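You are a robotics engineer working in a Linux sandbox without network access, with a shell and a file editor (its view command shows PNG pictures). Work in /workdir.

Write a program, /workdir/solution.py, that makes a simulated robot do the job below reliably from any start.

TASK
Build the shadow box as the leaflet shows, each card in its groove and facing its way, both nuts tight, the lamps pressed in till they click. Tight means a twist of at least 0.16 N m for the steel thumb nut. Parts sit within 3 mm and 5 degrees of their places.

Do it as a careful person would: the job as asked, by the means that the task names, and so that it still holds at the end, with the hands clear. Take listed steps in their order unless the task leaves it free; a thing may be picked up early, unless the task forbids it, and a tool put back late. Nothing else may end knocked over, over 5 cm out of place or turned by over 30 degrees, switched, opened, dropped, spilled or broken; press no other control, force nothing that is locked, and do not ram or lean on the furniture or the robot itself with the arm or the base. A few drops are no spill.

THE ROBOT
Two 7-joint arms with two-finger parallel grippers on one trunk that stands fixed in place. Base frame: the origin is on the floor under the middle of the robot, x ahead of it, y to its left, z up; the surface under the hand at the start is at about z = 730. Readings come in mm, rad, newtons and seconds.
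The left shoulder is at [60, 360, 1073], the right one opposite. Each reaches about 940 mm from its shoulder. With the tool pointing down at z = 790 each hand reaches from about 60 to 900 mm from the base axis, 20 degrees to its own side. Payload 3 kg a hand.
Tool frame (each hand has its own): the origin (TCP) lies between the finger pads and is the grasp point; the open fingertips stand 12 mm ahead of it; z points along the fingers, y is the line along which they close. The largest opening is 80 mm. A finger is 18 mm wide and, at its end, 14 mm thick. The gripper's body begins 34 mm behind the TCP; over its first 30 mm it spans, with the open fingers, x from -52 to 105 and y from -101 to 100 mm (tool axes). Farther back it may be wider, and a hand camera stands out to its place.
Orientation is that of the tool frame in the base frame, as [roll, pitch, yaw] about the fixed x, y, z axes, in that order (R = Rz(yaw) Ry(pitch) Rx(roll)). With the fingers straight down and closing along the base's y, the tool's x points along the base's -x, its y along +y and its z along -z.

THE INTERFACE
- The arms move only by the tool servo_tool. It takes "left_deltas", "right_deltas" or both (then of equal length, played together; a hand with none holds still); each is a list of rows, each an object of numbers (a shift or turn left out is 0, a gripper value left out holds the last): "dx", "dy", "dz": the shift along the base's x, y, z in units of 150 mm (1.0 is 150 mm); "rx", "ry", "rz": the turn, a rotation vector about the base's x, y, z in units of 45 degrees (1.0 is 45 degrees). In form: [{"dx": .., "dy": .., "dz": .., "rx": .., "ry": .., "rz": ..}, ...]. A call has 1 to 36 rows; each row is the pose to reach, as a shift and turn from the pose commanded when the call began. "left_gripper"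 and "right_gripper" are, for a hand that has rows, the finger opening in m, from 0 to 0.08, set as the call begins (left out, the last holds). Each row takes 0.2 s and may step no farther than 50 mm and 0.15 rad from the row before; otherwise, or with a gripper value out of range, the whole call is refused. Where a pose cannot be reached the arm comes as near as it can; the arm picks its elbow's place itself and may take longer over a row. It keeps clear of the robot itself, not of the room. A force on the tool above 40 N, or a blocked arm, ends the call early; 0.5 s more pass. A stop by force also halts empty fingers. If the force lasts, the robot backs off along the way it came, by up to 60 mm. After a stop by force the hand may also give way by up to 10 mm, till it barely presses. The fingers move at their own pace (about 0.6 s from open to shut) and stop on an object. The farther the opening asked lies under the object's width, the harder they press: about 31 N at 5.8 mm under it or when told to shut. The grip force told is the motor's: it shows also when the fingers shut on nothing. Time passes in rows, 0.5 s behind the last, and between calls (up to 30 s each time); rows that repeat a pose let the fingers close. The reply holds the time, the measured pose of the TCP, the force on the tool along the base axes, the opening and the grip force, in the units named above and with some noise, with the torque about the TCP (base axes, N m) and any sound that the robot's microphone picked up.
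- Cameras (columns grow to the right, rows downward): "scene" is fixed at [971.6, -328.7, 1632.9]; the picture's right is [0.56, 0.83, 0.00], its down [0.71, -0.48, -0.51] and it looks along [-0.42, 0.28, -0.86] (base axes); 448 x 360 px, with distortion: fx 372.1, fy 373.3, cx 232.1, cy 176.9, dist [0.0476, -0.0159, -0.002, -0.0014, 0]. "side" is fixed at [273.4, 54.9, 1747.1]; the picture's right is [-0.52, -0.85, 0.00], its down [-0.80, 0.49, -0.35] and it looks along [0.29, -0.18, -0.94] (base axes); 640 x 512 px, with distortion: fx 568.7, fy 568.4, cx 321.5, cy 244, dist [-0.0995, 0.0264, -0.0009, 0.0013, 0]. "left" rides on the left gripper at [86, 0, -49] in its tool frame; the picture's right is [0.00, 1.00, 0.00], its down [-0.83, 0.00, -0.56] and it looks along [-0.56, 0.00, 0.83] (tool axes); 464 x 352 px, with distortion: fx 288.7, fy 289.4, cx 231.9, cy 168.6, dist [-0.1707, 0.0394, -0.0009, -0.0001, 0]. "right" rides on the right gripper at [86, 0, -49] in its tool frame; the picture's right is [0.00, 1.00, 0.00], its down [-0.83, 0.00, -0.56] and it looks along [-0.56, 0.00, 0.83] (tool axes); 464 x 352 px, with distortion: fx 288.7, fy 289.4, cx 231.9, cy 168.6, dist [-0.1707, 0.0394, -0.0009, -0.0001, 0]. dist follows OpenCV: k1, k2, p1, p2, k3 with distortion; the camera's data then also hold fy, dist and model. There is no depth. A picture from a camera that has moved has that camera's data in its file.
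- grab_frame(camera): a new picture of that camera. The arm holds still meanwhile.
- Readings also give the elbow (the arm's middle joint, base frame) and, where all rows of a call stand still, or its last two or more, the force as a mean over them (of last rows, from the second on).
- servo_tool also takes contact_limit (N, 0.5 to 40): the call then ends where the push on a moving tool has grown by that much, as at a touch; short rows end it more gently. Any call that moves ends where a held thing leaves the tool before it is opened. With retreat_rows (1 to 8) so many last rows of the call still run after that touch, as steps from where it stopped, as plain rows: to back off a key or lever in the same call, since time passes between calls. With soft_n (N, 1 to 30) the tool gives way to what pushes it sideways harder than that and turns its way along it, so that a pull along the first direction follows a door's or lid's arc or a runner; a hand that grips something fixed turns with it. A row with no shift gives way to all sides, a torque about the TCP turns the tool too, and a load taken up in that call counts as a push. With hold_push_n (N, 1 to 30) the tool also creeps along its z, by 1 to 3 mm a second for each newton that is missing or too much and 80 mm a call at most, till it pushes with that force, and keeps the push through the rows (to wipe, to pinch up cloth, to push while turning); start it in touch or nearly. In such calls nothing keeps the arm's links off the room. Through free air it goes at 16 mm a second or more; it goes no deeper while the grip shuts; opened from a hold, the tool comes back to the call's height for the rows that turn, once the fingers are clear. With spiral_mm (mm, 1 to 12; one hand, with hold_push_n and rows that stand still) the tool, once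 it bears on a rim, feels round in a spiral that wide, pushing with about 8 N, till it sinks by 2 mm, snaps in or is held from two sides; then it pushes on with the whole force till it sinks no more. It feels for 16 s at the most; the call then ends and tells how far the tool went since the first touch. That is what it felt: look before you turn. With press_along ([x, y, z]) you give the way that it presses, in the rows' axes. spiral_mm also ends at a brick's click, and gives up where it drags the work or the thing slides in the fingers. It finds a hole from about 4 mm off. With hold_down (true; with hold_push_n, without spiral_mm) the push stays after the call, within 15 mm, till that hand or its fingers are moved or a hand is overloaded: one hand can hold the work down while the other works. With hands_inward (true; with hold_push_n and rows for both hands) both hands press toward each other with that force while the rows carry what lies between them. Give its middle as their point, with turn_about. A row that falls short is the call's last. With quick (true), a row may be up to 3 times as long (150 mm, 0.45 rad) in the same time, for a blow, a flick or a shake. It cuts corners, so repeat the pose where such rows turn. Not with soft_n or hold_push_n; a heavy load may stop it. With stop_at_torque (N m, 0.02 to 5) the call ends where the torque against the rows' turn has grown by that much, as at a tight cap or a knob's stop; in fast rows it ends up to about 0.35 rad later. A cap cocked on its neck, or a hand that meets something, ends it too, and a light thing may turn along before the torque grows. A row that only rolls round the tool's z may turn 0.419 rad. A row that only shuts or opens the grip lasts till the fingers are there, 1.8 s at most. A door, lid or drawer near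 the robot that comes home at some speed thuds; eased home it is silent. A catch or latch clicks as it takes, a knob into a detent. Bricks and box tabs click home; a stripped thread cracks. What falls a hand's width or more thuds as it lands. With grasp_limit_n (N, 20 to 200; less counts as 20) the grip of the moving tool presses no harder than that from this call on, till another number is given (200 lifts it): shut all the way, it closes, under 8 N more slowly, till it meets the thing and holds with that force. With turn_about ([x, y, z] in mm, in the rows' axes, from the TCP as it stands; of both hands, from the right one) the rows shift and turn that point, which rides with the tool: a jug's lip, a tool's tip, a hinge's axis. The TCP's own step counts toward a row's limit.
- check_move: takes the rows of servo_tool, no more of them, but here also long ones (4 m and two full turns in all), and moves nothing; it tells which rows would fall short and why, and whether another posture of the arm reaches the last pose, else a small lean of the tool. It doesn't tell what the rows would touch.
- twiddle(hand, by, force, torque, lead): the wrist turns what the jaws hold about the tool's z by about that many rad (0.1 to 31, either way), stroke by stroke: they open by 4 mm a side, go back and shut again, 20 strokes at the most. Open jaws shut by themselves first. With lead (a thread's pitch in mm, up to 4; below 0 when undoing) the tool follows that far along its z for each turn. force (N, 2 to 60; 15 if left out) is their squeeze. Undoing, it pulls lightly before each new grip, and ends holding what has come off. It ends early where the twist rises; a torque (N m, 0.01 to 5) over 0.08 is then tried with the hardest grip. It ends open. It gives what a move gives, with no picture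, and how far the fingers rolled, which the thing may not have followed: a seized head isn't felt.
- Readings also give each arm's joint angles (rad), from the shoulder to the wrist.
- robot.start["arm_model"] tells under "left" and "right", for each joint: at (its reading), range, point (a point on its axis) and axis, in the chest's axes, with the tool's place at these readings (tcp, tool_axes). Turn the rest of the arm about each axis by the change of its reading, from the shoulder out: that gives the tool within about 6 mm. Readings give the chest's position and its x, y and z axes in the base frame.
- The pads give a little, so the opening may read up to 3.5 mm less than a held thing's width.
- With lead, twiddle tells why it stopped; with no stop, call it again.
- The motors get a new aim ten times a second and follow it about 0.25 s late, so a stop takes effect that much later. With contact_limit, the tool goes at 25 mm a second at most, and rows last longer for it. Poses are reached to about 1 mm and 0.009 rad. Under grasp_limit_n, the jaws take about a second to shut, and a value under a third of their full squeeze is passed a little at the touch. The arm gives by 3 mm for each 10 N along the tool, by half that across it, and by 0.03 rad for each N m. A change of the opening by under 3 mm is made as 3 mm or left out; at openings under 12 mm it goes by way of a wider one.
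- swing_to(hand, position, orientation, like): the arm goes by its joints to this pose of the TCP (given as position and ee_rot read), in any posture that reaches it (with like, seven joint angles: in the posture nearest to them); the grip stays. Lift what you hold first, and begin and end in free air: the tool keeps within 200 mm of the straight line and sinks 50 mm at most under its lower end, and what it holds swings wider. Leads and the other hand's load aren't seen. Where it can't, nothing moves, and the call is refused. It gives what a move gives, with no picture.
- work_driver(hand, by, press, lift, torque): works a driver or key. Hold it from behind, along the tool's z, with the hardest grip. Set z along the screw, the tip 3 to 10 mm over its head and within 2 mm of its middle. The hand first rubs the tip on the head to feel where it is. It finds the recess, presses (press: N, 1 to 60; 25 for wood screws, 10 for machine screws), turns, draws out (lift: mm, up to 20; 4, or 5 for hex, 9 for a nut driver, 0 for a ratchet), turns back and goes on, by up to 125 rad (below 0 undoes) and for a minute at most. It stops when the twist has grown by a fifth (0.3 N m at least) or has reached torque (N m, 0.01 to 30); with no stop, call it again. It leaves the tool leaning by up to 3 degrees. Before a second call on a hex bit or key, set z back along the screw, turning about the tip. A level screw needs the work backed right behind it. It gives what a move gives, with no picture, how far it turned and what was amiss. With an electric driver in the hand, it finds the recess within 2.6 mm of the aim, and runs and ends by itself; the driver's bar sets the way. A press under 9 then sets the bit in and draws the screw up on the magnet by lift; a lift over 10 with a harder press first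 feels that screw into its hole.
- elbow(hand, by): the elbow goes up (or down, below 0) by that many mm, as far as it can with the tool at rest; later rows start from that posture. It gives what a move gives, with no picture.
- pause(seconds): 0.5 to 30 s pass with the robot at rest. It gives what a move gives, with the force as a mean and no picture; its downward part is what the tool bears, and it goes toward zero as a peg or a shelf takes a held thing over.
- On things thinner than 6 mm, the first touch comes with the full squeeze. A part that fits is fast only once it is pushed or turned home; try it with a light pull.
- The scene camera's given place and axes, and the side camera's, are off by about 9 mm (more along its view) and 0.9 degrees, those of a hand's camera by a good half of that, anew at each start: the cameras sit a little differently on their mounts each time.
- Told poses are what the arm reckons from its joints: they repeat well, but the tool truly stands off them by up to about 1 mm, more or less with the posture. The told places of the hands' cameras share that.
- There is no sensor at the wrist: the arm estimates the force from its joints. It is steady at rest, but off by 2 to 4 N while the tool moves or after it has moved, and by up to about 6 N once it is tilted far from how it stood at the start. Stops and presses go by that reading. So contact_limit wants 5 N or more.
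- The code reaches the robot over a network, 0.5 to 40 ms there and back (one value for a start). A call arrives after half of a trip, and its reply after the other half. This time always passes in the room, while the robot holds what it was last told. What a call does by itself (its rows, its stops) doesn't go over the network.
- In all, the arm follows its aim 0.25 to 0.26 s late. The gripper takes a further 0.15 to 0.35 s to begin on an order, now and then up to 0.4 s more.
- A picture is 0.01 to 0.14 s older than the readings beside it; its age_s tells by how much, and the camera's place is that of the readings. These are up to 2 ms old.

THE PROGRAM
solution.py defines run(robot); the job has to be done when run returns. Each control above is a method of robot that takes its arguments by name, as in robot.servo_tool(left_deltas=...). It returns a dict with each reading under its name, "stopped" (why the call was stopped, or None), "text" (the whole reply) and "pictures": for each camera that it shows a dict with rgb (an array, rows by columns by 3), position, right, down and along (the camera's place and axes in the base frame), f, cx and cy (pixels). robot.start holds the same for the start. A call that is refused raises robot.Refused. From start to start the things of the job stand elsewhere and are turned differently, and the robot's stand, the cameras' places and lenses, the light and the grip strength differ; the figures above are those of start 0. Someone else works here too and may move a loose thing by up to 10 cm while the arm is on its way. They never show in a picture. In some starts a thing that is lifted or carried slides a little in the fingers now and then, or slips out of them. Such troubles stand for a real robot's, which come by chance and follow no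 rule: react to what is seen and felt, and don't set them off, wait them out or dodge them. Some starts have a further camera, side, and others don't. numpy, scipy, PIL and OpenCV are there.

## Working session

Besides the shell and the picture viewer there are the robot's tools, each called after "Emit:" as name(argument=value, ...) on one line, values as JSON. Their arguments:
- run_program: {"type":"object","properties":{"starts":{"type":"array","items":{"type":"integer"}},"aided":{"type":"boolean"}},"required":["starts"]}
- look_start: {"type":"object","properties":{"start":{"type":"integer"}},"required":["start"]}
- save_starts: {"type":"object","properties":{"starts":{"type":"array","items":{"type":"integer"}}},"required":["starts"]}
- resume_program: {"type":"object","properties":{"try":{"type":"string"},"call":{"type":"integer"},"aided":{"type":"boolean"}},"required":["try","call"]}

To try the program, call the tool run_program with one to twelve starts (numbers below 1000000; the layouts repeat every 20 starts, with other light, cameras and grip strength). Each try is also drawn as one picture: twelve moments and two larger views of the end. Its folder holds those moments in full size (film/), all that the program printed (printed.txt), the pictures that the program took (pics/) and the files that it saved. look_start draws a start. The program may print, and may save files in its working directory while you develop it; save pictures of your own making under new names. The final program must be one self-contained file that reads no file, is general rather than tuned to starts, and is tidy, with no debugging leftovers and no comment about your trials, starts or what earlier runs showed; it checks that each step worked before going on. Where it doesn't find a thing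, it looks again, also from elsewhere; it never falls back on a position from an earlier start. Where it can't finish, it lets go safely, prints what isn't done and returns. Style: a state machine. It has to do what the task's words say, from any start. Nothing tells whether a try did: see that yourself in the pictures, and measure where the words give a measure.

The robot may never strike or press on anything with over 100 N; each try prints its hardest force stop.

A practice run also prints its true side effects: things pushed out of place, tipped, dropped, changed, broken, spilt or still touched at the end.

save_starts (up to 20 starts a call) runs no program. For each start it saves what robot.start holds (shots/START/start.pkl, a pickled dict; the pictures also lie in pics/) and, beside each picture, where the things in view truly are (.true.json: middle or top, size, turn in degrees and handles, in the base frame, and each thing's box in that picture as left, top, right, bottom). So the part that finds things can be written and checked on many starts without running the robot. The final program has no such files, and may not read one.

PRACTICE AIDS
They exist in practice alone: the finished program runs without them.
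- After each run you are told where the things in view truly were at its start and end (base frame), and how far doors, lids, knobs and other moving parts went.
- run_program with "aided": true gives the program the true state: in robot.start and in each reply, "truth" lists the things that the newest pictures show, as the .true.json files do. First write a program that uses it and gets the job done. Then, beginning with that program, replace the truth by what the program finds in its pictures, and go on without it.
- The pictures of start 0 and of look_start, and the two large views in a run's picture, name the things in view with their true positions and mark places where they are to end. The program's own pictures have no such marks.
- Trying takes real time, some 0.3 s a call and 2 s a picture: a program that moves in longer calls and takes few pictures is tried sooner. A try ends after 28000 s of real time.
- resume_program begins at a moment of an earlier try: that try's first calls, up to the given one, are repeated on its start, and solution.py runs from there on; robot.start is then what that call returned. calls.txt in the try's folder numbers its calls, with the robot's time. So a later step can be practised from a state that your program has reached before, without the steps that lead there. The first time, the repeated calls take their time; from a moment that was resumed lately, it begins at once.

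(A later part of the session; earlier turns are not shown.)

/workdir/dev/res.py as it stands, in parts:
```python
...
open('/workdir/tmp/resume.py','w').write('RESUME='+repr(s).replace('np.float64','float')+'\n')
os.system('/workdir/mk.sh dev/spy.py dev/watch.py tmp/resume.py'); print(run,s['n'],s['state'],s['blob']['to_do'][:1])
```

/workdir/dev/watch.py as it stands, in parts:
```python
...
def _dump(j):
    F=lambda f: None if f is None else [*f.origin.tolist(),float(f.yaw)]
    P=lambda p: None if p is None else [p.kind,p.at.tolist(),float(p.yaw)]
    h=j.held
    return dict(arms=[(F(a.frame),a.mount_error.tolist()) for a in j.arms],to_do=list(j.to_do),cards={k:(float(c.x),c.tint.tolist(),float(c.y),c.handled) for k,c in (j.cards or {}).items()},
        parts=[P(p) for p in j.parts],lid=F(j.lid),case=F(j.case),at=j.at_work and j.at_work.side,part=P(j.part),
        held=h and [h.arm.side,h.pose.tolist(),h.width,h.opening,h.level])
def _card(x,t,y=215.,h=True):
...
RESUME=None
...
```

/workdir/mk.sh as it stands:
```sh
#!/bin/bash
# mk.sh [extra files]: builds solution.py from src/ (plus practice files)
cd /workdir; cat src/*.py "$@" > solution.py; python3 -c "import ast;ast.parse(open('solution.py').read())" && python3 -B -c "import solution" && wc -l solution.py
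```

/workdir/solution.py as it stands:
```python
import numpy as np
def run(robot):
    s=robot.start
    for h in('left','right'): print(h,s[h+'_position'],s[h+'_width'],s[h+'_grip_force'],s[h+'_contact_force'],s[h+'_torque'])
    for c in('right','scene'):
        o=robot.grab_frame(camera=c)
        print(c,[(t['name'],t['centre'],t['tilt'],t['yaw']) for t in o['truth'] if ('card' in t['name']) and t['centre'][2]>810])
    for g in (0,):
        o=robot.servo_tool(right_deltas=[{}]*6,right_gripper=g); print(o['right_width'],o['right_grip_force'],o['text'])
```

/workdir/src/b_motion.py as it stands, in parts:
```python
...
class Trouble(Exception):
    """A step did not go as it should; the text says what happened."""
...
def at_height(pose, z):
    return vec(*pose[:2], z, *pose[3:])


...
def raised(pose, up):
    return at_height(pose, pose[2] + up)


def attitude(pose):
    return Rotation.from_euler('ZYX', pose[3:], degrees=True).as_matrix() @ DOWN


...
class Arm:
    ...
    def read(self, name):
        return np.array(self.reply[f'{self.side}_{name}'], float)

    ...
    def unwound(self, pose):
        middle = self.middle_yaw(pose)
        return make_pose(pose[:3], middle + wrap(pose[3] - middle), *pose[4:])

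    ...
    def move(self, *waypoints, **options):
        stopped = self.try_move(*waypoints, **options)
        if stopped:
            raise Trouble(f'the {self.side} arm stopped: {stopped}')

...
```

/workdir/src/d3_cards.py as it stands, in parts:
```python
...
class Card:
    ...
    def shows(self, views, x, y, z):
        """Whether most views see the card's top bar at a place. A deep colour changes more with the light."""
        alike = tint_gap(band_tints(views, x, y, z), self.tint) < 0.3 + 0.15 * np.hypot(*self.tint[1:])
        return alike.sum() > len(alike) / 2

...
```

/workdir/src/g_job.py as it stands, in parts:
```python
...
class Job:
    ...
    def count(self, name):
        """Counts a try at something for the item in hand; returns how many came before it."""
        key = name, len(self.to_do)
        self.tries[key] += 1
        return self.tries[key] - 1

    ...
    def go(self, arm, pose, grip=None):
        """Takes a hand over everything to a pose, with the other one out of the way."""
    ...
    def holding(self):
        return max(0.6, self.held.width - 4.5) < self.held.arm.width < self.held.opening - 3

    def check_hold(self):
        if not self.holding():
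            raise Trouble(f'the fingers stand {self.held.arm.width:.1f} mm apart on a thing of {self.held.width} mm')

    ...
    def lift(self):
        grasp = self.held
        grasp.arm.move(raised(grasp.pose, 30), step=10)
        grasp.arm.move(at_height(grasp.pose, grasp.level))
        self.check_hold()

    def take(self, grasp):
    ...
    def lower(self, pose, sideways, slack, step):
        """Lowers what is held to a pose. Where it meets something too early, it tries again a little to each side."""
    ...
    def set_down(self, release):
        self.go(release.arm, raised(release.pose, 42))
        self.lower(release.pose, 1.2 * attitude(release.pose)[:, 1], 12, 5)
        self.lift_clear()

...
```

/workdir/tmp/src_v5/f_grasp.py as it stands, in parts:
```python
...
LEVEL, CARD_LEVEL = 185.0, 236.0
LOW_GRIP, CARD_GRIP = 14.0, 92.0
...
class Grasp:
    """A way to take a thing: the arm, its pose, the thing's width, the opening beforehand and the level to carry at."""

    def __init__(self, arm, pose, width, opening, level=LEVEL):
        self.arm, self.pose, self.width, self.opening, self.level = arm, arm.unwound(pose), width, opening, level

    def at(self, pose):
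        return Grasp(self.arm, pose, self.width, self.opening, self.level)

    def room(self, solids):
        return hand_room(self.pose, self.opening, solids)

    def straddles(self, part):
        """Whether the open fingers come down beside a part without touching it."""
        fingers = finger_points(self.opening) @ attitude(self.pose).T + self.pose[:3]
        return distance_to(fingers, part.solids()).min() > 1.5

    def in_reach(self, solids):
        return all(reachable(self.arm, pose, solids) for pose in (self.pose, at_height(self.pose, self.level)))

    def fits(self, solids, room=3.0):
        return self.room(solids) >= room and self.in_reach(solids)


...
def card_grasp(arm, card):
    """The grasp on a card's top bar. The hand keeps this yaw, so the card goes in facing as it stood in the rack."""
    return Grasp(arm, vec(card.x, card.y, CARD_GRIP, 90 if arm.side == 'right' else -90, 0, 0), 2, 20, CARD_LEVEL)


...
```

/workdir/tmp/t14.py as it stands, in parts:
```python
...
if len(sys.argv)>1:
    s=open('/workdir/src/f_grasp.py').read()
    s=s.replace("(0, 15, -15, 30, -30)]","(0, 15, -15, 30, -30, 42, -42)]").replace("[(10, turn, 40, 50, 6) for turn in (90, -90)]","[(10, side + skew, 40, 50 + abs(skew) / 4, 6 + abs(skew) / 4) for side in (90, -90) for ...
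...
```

Emit:
resume_program(try="runs/026_start411", call=471, aided=true)

```text
start 411: the program ran to its end; ended at 577 s after 3 calls; force stops 0; side effects: sb red is still touched; picture: runs/028_start411/film.png
truly, at the start (base frame, mm): clear pane middle [525.0, 110.0, 789.0], turned -90.0 degrees; white scene card middle [417.0, 110.0, 789.0], turned -90.0 degrees; red scene card middle [345.0, 110.0, 789.0], turned -90.0 degrees; green scene card middle [561.0, 110.0, 789.0], turned -90.0 degrees; teal scene card middle [453.0, 110.0, 789.0], turned -90.0 degrees; grey scene card middle [381.0, 110.0, 789.0], turned -90.0 degrees; gold scene card middle [489.0, 110.0, 789.0], turned -90.0 degrees; blue scene card middle [597.0, 110.0, 789.0], turned -90.0 degrees; shadow box lid middle [548.0, -320.0, 751.0], turned -90.0 degrees; steel thumb nut middle [619.0, -158.0, 745.0], turned 79.0 degrees; push-in lamp middle [327.0, -300.0, 750.0], turned -87.0 degrees; steel thumb nut middle [371.0, -22.0, 745.0], turned -178.0 degrees; push-in lamp middle [424.0, -293.0, 750.0], turned 175.0 degrees; shadow box leaflet middle [756.0, -105.0, 872.0], turned -90.0 degrees; orange peg stamp middle [654.0, -462.0, 758.0], turned -90.0 degrees; green peg stamp middle [654.0, -515.0, 758.0], turned -90.0 degrees
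truly, at the end (base frame, mm): clear pane middle [525.0, 110.0, 789.0], turned -90.0 degrees; white scene card middle [417.0, 110.0, 789.0], turned -90.0 degrees; red scene card middle [344.0, 109.0, 916.0], turned -90.0 degrees; green scene card middle [467.0, -106.0, 799.0], turned -90.0 degrees; teal scene card middle [481.0, -106.0, 799.0], turned -90.0 degrees; grey scene card middle [495.0, -104.0, 799.0], turned -90.0 degrees; gold scene card middle [509.0, -106.0, 799.0], turned -90.0 degrees; blue scene card middle [523.0, -105.0, 799.0], turned -90.0 degrees; shadow box lid middle [548.0, -353.0, 751.0], turned 0.0 degrees; steel thumb nut middle [521.0, -252.0, 745.0], turned 60.0 degrees; push-in lamp middle [329.0, -300.0, 750.0], turned 0.0 degrees; steel thumb nut middle [371.0, -22.0, 745.0], turned -178.0 degrees; push-in lamp middle [424.0, -291.0, 750.0], turned 91.0 degrees; shadow box case middle [488.0, -105.0, 803.0], turned -90.0 degrees; shadow box project board middle [577.0, -105.0, 749.0], turned -90.0 degrees
left [449.6, 520.5, 1099.6] 79.8 0.1 [-1.2, -0.3, -1.1] [0.11, -0.16, 0.05]
right [344.2, 101.2, 975.2] 0.8 38.2 [-0.8, 0.0, 0.2] [-0.01, 0.03, 0.0]
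right [('red scene card', [344.0, 108.0, 916.0], 0, -90.0)]
scene [('red scene card', [344.0, 109.0, 916.0], 0, -90.0)]
0.8 38.1 clock: 576.5
left_position: [449.5, 520.6, 1099.7]
left_ee_rot: [-3.142, 0.0, 3.14]
left_contact_force: [-1.2, -0.2, -1.1]
left_mean force: [-1.23, -0.31, -1.11]
left_torque: [0.12, -0.16, 0.03]
left_width: 79.8
left_grip_force: 0.1
left_joint angles: [0.257, -0.49, -0.578, 2.409, -0.283, 1.169, -0.155]
left_elbow: [-13.9, 426.0, 1384.1]
right_position: [344.0, 101.4, 974.8]
right_ee_rot: [-3.141, -0.005, -1.571]
right_contact_force: [-0.8, 0.5, 0.3]
right_mean force: [-0.77, 0.34, 0.41]
right_torque: [-0.05, 0.03, 0.01]
right_width: 0.8
right_grip_force: 38.1
right_joint angles: [0.401, 0.127, 0.627, 2.203, -0.103, 0.843, -0.476]
right_elbow: [139.0, -274.0, 1378.0]
right joints allow a turn about the tool's z of: [2.443, -3.665]
chest position: [0.1, -0.0, 1072.9]
chest axes: [[1.0, 0.0, 0.0], [0.0, 1.0, 0.0], [0.0, 0.0, 1.0]]
```

```bash
cd /workdir; cat > tmp/v6.py <<'E'
import glob,re,collections
R=collections.defaultdict(list)
for f in sorted(glob.glob('runs/01[689]_*/states.txt')+glob.glob('runs/02[156]_*/states.txt')):
    L=open(f).read().split('\n')
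    for i,l in enumerate(L):
        m=re.search(r'> take .* w ([\d.]+) o ([\d.]+)',l)
        if not m: continue
        w,o=float(m[1]),float(m[2]); ws=[]
        for k in L[i+1:i+16]:
            if '> take' in k or '> top' in k: break
            q=re.search(r' w([\d.]+) F',k)
            if q: ws.append(float(q[1]))
        j=[n for n,x in enumerate(ws) if x<o-3]
        if j and len(ws)>j[0]+2: R[w].append((ws[j[0]],ws[j[0]+2],f[5:17]))
for w,v in R.items():
    print(w,len(v),'shut',min(a for a,_,_ in v),max(a for a,_,_ in v),'after lift: changed',[(a,b,n) for a,b,n in v if abs(a-b)>0.25 and b>0.1 and b<a+5][:12])
E
python3 tmp/v6.py
```

```text
2.0 370 shut 1.9 2.1 after lift: changed [(2.0, 0.6, '025_start201'), (2.0, 0.8, '026_start411')]
16.0 59 shut 15.5 16.0 after lift: changed []
25.0 144 shut 0.0 24.4 after lift: changed [(24.0, 22.7, '016_start110')]
22.0 148 shut 0.0 28.4 after lift: changed [(20.5, 20.9, '018_start117')]
40.0 31 shut 39.0 40.9 after lift: changed []
9.5 12 shut 8.0 8.6 after lift: changed []
```

```bash
cd /workdir; cat > dev/edit.py <<'E'
def edit(p,*pairs):
    s=open(p).read()
    for a,b in pairs:
        assert s.count(a)==1,(s.count(a),a); s=s.replace(a,b)
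    open(p,'w').write(s)
E
python3 - <<'E'
exec(open('dev/edit.py').read())
edit('src/f_grasp.py',('''    """A way to take a thing: the arm, its pose, the thing's width, the opening beforehand and the level to carry at."""

    def __init__(self, arm, pose, width, opening, level=LEVEL):
        self.arm, self.pose, self.width, self.opening, self.level = arm, arm.unwound(pose), width, opening, level

    def at(self, pose):
        return Grasp(self.arm, pose, self.width, self.opening, self.level)
''','''    """A way to take a thing.

    It holds the arm and its pose, the thing's width, the opening beforehand, the level to carry at,
    and how far the fingers reach down over the thing.
    """

    def __init__(self, arm, pose, width, opening, level=LEVEL, overlap=12.0):
        self.arm, self.pose, self.width, self.opening = arm, arm.unwound(pose), width, opening
        self.level, self.overlap = level, overlap

    def at(self, pose):
        return Grasp(self.arm, pose, self.width, self.opening, self.level, self.overlap)
'''),
('''    return Grasp(arm, vec(card.x, card.y, CARD_GRIP, 90 if arm.side == 'right' else -90, 0, 0), 2, 20, CARD_LEVEL)
''','''    pose = vec(card.x, card.y, CARD_GRIP, 90 if arm.side == 'right' else -90, 0, 0)
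    return Grasp(arm, pose, width=2, opening=20, level=CARD_LEVEL, overlap=20)
'''))
edit('src/g_job.py',('max(0.6, self.held.width','max(0.3, self.held.width'),
('''        grasp = self.held
        grasp.arm.move(raised(grasp.pose, 30), step=10)
        grasp.arm.move(at_height(grasp.pose, grasp.level))
        self.check_hold()
''','''        """Lifts what is gripped. The pads give more where only their tips still hold it."""
        arm, pose, gripped = self.held.arm, self.held.pose, self.held.arm.width
        arm.move(raised(pose, 30), step=10)
        arm.move(at_height(pose, self.held.level))
        self.check_hold()
        if arm.width < 0.75 * gripped:
            raise Trouble('what is held has slid to the fingertips')
'''),
('''        self.go(release.arm, raised(release.pose, 42))
        self.lower(release.pose, 1.2 * attitude(release.pose)[:, 1], 12, 5)
''','''        """Lowers what is held till it rests, which is early by as much as it has slid in the fingers."""
        self.go(release.arm, raised(release.pose, 30 + release.overlap))
        self.lower(release.pose, 1.2 * attitude(release.pose)[:, 1], release.overlap, 5)
'''))
edit('dev/watch.py',('h.opening,h.level])','h.opening,h.level,h.overlap])'))
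E
./mk.sh; python3 dev/lint.py; awk 'length>120' solution.py; cat dev/res.py
```

```text
1620 solution.py
attrs not defined set()
# res.py RUN N : builds solution.py that resumes at the state that began after call N
import sys,pickle,glob,os
run=glob.glob(f'/workdir/runs/{sys.argv[1]}*')[0]
s=[s for s in pickle.load(open(run+'/states.pkl','rb')) if s['n']==int(sys.argv[2])][-1]
if len(sys.argv)>3: s['state']=sys.argv[3]
open('/workdir/tmp/resume.py','w').write('RESUME='+repr(s).replace('np.float64','float')+'\n')
os.system('/workdir/mk.sh dev/spy.py dev/watch.py tmp/resume.py'); print(run,s['n'],s['state'],s['blob']['to_do'][:1])
```

```bash
cd /workdir; grep -n "take_card \['teal" runs/025_start201/states.txt | head -1; cat > dev/stop1.py <<'E'
# ends the run after the next item
_ch=Job.choose; _N=[]
def _choose(self):
    _N.append(len(self.to_do))
    return self.finish if len(self.to_do)<len(RESUME['blob']['to_do']) else _ch(self)
_choose.__name__='choose'; Job.choose=_choose
E
python3 dev/res.py 025_start201 105; cat dev/stop1.py >> solution.py
```

```text
100:105 t175 real357 take_card ['teal card']
1737 solution.py
/workdir/runs/025_start201 105 take_card ['teal card']
```

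Emit:
resume_program(try="runs/025_start201", call=105, aided=true)

```text
start 201: the program ran to its end; ended at 1047 s after 296 calls; force stops 0; side effects: none; picture: runs/029_start201/film.png
truly, at the start (base frame, mm): clear pane middle [525.0, 160.0, 789.0], turned -90.0 degrees; white scene card middle [417.0, 160.0, 789.0], turned -90.0 degrees; red scene card middle [345.0, 160.0, 789.0], turned -90.0 degrees; green scene card middle [561.0, 160.0, 789.0], turned -90.0 degrees; teal scene card middle [453.0, 160.0, 789.0], turned -90.0 degrees; grey scene card middle [381.0, 160.0, 789.0], turned -90.0 degrees; gold scene card middle [489.0, 160.0, 789.0], turned -90.0 degrees; blue scene card middle [597.0, 160.0, 789.0], turned -90.0 degrees; shadow box lid middle [548.0, -270.0, 751.0], turned -90.0 degrees; steel thumb nut middle [324.0, -285.0, 745.0], turned -98.0 degrees; push-in lamp middle [369.0, -158.0, 750.0], turned -9.0 degrees; steel thumb nut middle [379.0, -59.0, 745.0], turned 3.0 degrees; push-in lamp middle [367.0, -303.0, 750.0], turned -24.0 degrees; orange peg stamp middle [654.0, -412.0, 758.0], turned -90.0 degrees; shadow box case middle [488.0, -55.0, 803.0], turned -90.0 degrees; green peg stamp middle [654.0, -465.0, 758.0], turned -90.0 degrees
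truly, at the end (base frame, mm): clear pane middle [425.0, -53.0, 799.0], turned -91.0 degrees; white scene card middle [439.0, -54.0, 799.0], turned -91.0 degrees; red scene card middle [453.0, -53.0, 799.0], turned -91.0 degrees; green scene card middle [467.0, -54.0, 799.0], turned -91.0 degrees; teal scene card middle [482.0, -54.0, 799.0], turned -91.0 degrees; grey scene card middle [495.0, -54.0, 799.0], turned -91.0 degrees; gold scene card middle [509.0, -54.0, 799.0], turned -91.0 degrees; blue scene card middle [524.0, -54.0, 799.0], turned -91.0 degrees; shadow box lid middle [488.0, -54.0, 862.0], turned -91.0 degrees; steel thumb nut middle [488.0, 22.0, 862.0], turned -2.0 degrees; push-in lamp middle [544.0, -20.0, 856.0], turned -43.0 degrees; steel thumb nut middle [486.0, -131.0, 862.0], turned 101.0 degrees; push-in lamp middle [543.0, -90.0, 856.0], turned -71.0 degrees; folded green t-shirt middle [467.0, -568.0, 744.0], turned -91.0 degrees; gift tray middle [467.0, -545.0, 742.0], turned -90.0 degrees; purple peg stamp middle [654.0, -518.0, 758.0], turned -90.0 degrees
take_card: what is held has slid to the fingertips
HEARD 367 972.6 snap
HEARD 398 1042.3 snap
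The shadow box is built.
```

```bash
cd /workdir; cut -c1-140 runs/029_*/states.txt | head -40; python3 dev/res.py 026_start408 414; cat dev/stop1.py >> solution.py
```

```text
105 t175 real305 take_card ['teal card']
   > take right [-35. 215.  92.  90.   0.   0.] w 2 o 20 room -20.0
      106 servo r t178.3 [453.6, 162.5, 861.0] w20.3 F[-0.7, 1.8, 0.9]  
      107 elbow r t179.4 [453.7, 162.4, 861.1] w20.3 F[-0.5, 1.7, 0.6]  
      108 servo r t181.1 [453.6, 162.3, 830.4] w20.3 F[0.1, 1.3, 1.4]  
      109 servo r t182.8 [453.5, 162.3, 830.5] w2.0 F[0.5, 1.3, 1.4]  
      110 servo r t183.9 [453.8, 162.0, 861.1] w0.6 F[0.2, 1.1, 0.1]  
      111 servo r t185.1 [453.8, 162.4, 975.2] w0.6 F[-0.8, 0.9, 0.1]  
   > TROUBLE take_card what is held has slid to the fingertips
   > down [-35. 215.  92.  90.   0.   0.]
      112 servo r t186.6 [454.1, 162.8, 881.7] w0.6 F[-0.4, 1.3, 1.0]  
      113 servo r t188.8 [454.2, 162.9, 847.9] w0.6 F[-0.5, 1.9, 1.2]  stopped in row 9 (right hand): the force on the tool changed by as mu
      114 servo r t189.8 [454.3, 162.8, 847.9] w0.6 F[-0.4, 1.8, 1.5]  stopped in row 3 (right hand): the force on the tool changed by as mu
      115 servo r t191.6 [454.3, 162.9, 847.9] w19.7 F[-0.3, 1.5, 1.6]  
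      116 servo r t192.5 [454.0, 162.4, 923.6] w19.7 F[-0.2, 1.8, 0.1]  
116 t192 real352 check_card ['teal card']
      117 servo r t195.2 [426.5, -11.1, 965.3] w80.0 F[0.6, 0.1, 1.6]  
      119 servo r t196.3 [402.2, -10.3, 965.2] w80.0 F[0.0, 0.3, 1.4]  
      121 servo r t197.5 [376.9, -11.2, 965.7] w80.0 F[0.1, -0.3, 1.4]  
   > tint -7 0.0 103.0 [1.18, 1.18, 1.28]
      123 servo r t199.4 [399.3, 203.8, 955.2] w80.0 F[-1.0, 0.8, 2.2]  
      125 servo r t200.8 [374.7, 203.9, 955.4] w80.0 F[-0.3, -0.6, 0.6]  
      127 servo r t202.0 [349.1, 204.5, 955.9] w80.0 F[-0.5, 1.1, 0.2]  
   > tint -35 215.5 93.0 [0.34, 0.19, 0.17]
128 t202 real367 measure_case ['teal card']
      129 servo r t205.2 [507.5, -49.6, 980.4] w80.0 F[-1.0, 1.0, 1.4]  
      131 servo r t207.7 [446.6, -94.7, 969.5] w80.0 F[-0.3, 1.5, 0.6]  
      133 servo r t209.8 [490.8, -41.9, 980.4] w80.0 F[0.2, 0.3, 1.6]  
      135 servo r t211.9 [507.5, -95.3, 974.4] w80.0 F[-1.0, 1.0, 1.5]  
      137 servo r t214.1 [483.0, -50.5, 981.6] w80.0 F[1.2, 0.4, 0.6]  
   > edges [488.6 -53.  739.2] -0.41 [-3.1  5.7  3.1  2.9  2.7  3.4] 0.88
138 t214 real381 take_card ['teal card']
      139 servo r t216.9 [398.4, 204.2, 955.3] w80.0 F[-0.7, 0.5, 1.3]  
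      141 servo r t218.0 [374.3, 204.3, 955.2] w80.0 F[0.8, -0.5, 1.0]  
      143 servo r t219.2 [349.8, 204.5, 955.4] w80.0 F[0.8, 0.4, 2.5]  
   > tint -35 215.0 93.0 [0.33, 0.28, 0.22]
   > take right [-35. 215.  92.  90.   0.   0.] w 2 o 20 room -20.0
      145 servo r t222.2 [454.2, 162.3, 861.7] w19.4 F[0.5, 0.3, 0.8]  
      146 servo r t223.9 [454.2, 161.4, 831.2] w19.4 F[0.3, 0.1, 1.3]  
      147 servo r t225.6 [454.1, 161.4, 831.3] w2.0 F[-1.0, 0.7, 1.5]  
1737 solution.py
/workdir/runs/026_start408 414 take_card ['red card']
```

Emit:
resume_program(try="runs/026_start408", call=414, aided=true)

```text
start 408: the program ran to its end; ended at 1288 s after 250 calls; force stops 0; side effects: none; picture: runs/030_start408/film.png
truly, at the start (base frame, mm): clear pane middle [475.0, 310.0, 789.0], turned -90.0 degrees; white scene card middle [367.0, 310.0, 789.0], turned -90.0 degrees; red scene card middle [295.0, 310.0, 789.0], turned -90.0 degrees; green scene card middle [511.0, 310.0, 789.0], turned -90.0 degrees; teal scene card middle [403.0, 310.0, 789.0], turned -90.0 degrees; grey scene card middle [331.0, 310.0, 789.0], turned -90.0 degrees; gold scene card middle [439.0, 310.0, 789.0], turned -90.0 degrees; blue scene card middle [547.0, 310.0, 789.0], turned -90.0 degrees; shadow box lid middle [498.0, -120.0, 751.0], turned -90.0 degrees; steel thumb nut middle [331.0, -9.0, 745.0], turned 174.0 degrees; push-in lamp middle [394.0, -37.0, 750.0], turned -59.0 degrees; steel thumb nut middle [280.0, 99.0, 745.0], turned -169.0 degrees; push-in lamp middle [300.0, -166.0, 750.0], turned 102.0 degrees; shadow box case middle [438.0, 95.0, 803.0], turned -90.0 degrees; shadow box project board middle [527.0, 95.0, 749.0],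 turned -90.0 degrees; shadow box leaflet middle [706.0, 95.0, 872.0], turned -90.0 degrees
truly, at the end (base frame, mm): clear pane middle [375.0, 96.0, 799.0], turned -90.0 degrees; white scene card middle [389.0, 95.0, 799.0], turned -90.0 degrees; red scene card middle [403.0, 96.0, 799.0], turned -90.0 degrees; green scene card middle [417.0, 96.0, 799.0], turned -90.0 degrees; teal scene card middle [431.0, 95.0, 799.0], turned -90.0 degrees; grey scene card middle [445.0, 96.0, 799.0], turned -90.0 degrees; gold scene card middle [459.0, 96.0, 799.0], turned -90.0 degrees; blue scene card middle [473.0, 96.0, 799.0], turned -90.0 degrees; shadow box lid middle [438.0, 96.0, 862.0], turned -90.0 degrees; steel thumb nut middle [437.0, 172.0, 862.0], turned -56.0 degrees; push-in lamp middle [493.0, 61.0, 856.0], turned -70.0 degrees; steel thumb nut middle [438.0, 19.0, 862.0], turned -132.0 degrees; push-in lamp middle [493.0, 131.0, 856.0], turned -77.0 degrees; folded green t-shirt middle [417.0, -418.0, 744.0], turned -91.0 degrees; yellow peg stamp middle [604.0, -527.0, 758.0], turned -90.0 degrees; blue peg stamp middle [604.0, -474.0, 758.0], turned -90.0 degrees
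take_card: the right arm stopped: stopped in row 3 (right hand): the held thing left the tool; the commanded pose is now the measured one
HEARD 631 1219.9 snap
HEARD 660 1281.2 snap
The shadow box is built.
```

```bash
cd /workdir; grep -v "^      " runs/030_*/states.txt | cut -c1-140 | head -40
```

```text
414 t500 real717 take_card ['red card']
   > take right [-143.  215.   92.   90.    0.    0.] w 2 o 20 room -20.0
   > TROUBLE take_card the right arm stopped: stopped in row 3 (right hand): the held thing left the tool; the commanded pose is now the mea
420 t510 real733 check_card ['red card']
   > tint -35 0.0 103.0 [1.69, 2.58, 2.2]
   > tint -142 215.0 93.0 [0.23, 0.28, 0.24]
432 t520 real746 measure_case ['red card']
   > edges [437.5  94.  739.6] -0.07 [-1.9  2.2  3.5 -3.9  6.8  4.2] 0.96
442 t532 real762 take_card ['red card']
   > tint -142 214.5 93.0 [0.34, 0.23, 0.3]
   > take right [-143.   214.5   92.    90.     0.     0. ] w 2 o 20 room -20.0
453 t546 real793 insert_card ['red card']
458 t557 real829 check_card ['red card']
   > tint -35 -0.2 103.0 [0.4, 0.33, 0.28]
465 t568 real843 take_card ['white card']
   > take right [-71. 215.  92.  90.   0.   0.] w 2 o 20 room -20.0
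471 t583 real870 insert_card ['white card']
476 t594 real908 check_card ['white card']
   > tint -49 -0.2 103.0 [0.09, 0.07, 0.07]
482 t599 real915 take_card ['pane']
   > take right [ 37. 215.  92.  90.   0.   0.] w 2 o 20 room -20.0
487 t608 real938 insert_card ['pane']
492 t619 real977 check_card ['pane']
   > tint -63 -0.2 103.0 [0.04, 0.05, 0.04]
498 t624 real984 measure_case ['lid']
   > edges [437.7  94.3 739.7] -0.22 [-1.9  2.2  3.5 -3.9  6.8  4.2] 0.97
508 t636 real1000 survey ['lid']
   > parts 5 [('nut', -158.1, 3.3, 0, 0.94), ('nut', -107.1, -104.8, 0, 0.87), ('lamp', -134.2, -271.5, 102, 0.75), ('lamp', -46.5, -123.2, 
518 t649 real1018 take_lid ['lid']
   > take right [  54.3 -215.2   20.    90.     0.     0. ] w 16 o 36 room 37.1
526 t663 real1041 place_lid ['lid']
530 t670 real1056 check_lid ['lid']
   > top (-5, 0) 135.0 134.65
534 t678 real1078 read_sockets ['right nut']
536 t681 real1082 take_part ['right nut']
   > parts 1 [('nut', -157.9, 4.3, 0, 0.99), ('nut', -106.7, -104.1, 0, 0.81), ('lamp', -46.2, -123.0, -60, 0.61)]
   > take right [-157.9    4.3   14.    30.     0.     0. ] w 25 o 37 room 12.9
543 t693 real1104 start_nut ['right nut']
547 t701 real1124 tighten_nut ['right nut']
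   > top (0, -76.5) 130.0 129.45
```

```bash
cd /workdir; python3 - <<'E'
exec(open('dev/edit.py').read())
edit('src/d3_cards.py',('< 0.3 + 0.15 * np.hypot(*self.tint[1:])','< 0.3 + (self.tint[1:] ** 2).sum() / 4'))
E
./mk.sh; python3 dev/lint.py; awk 'length>120' solution.py; rm -rf tmp/src_v6; cp -r src tmp/src_v6; cp solution.py tmp/solution_v6.py; grep -n "open(\|pickle\|truth" solution.py
```

```text
1620 solution.py
attrs not defined set()
```

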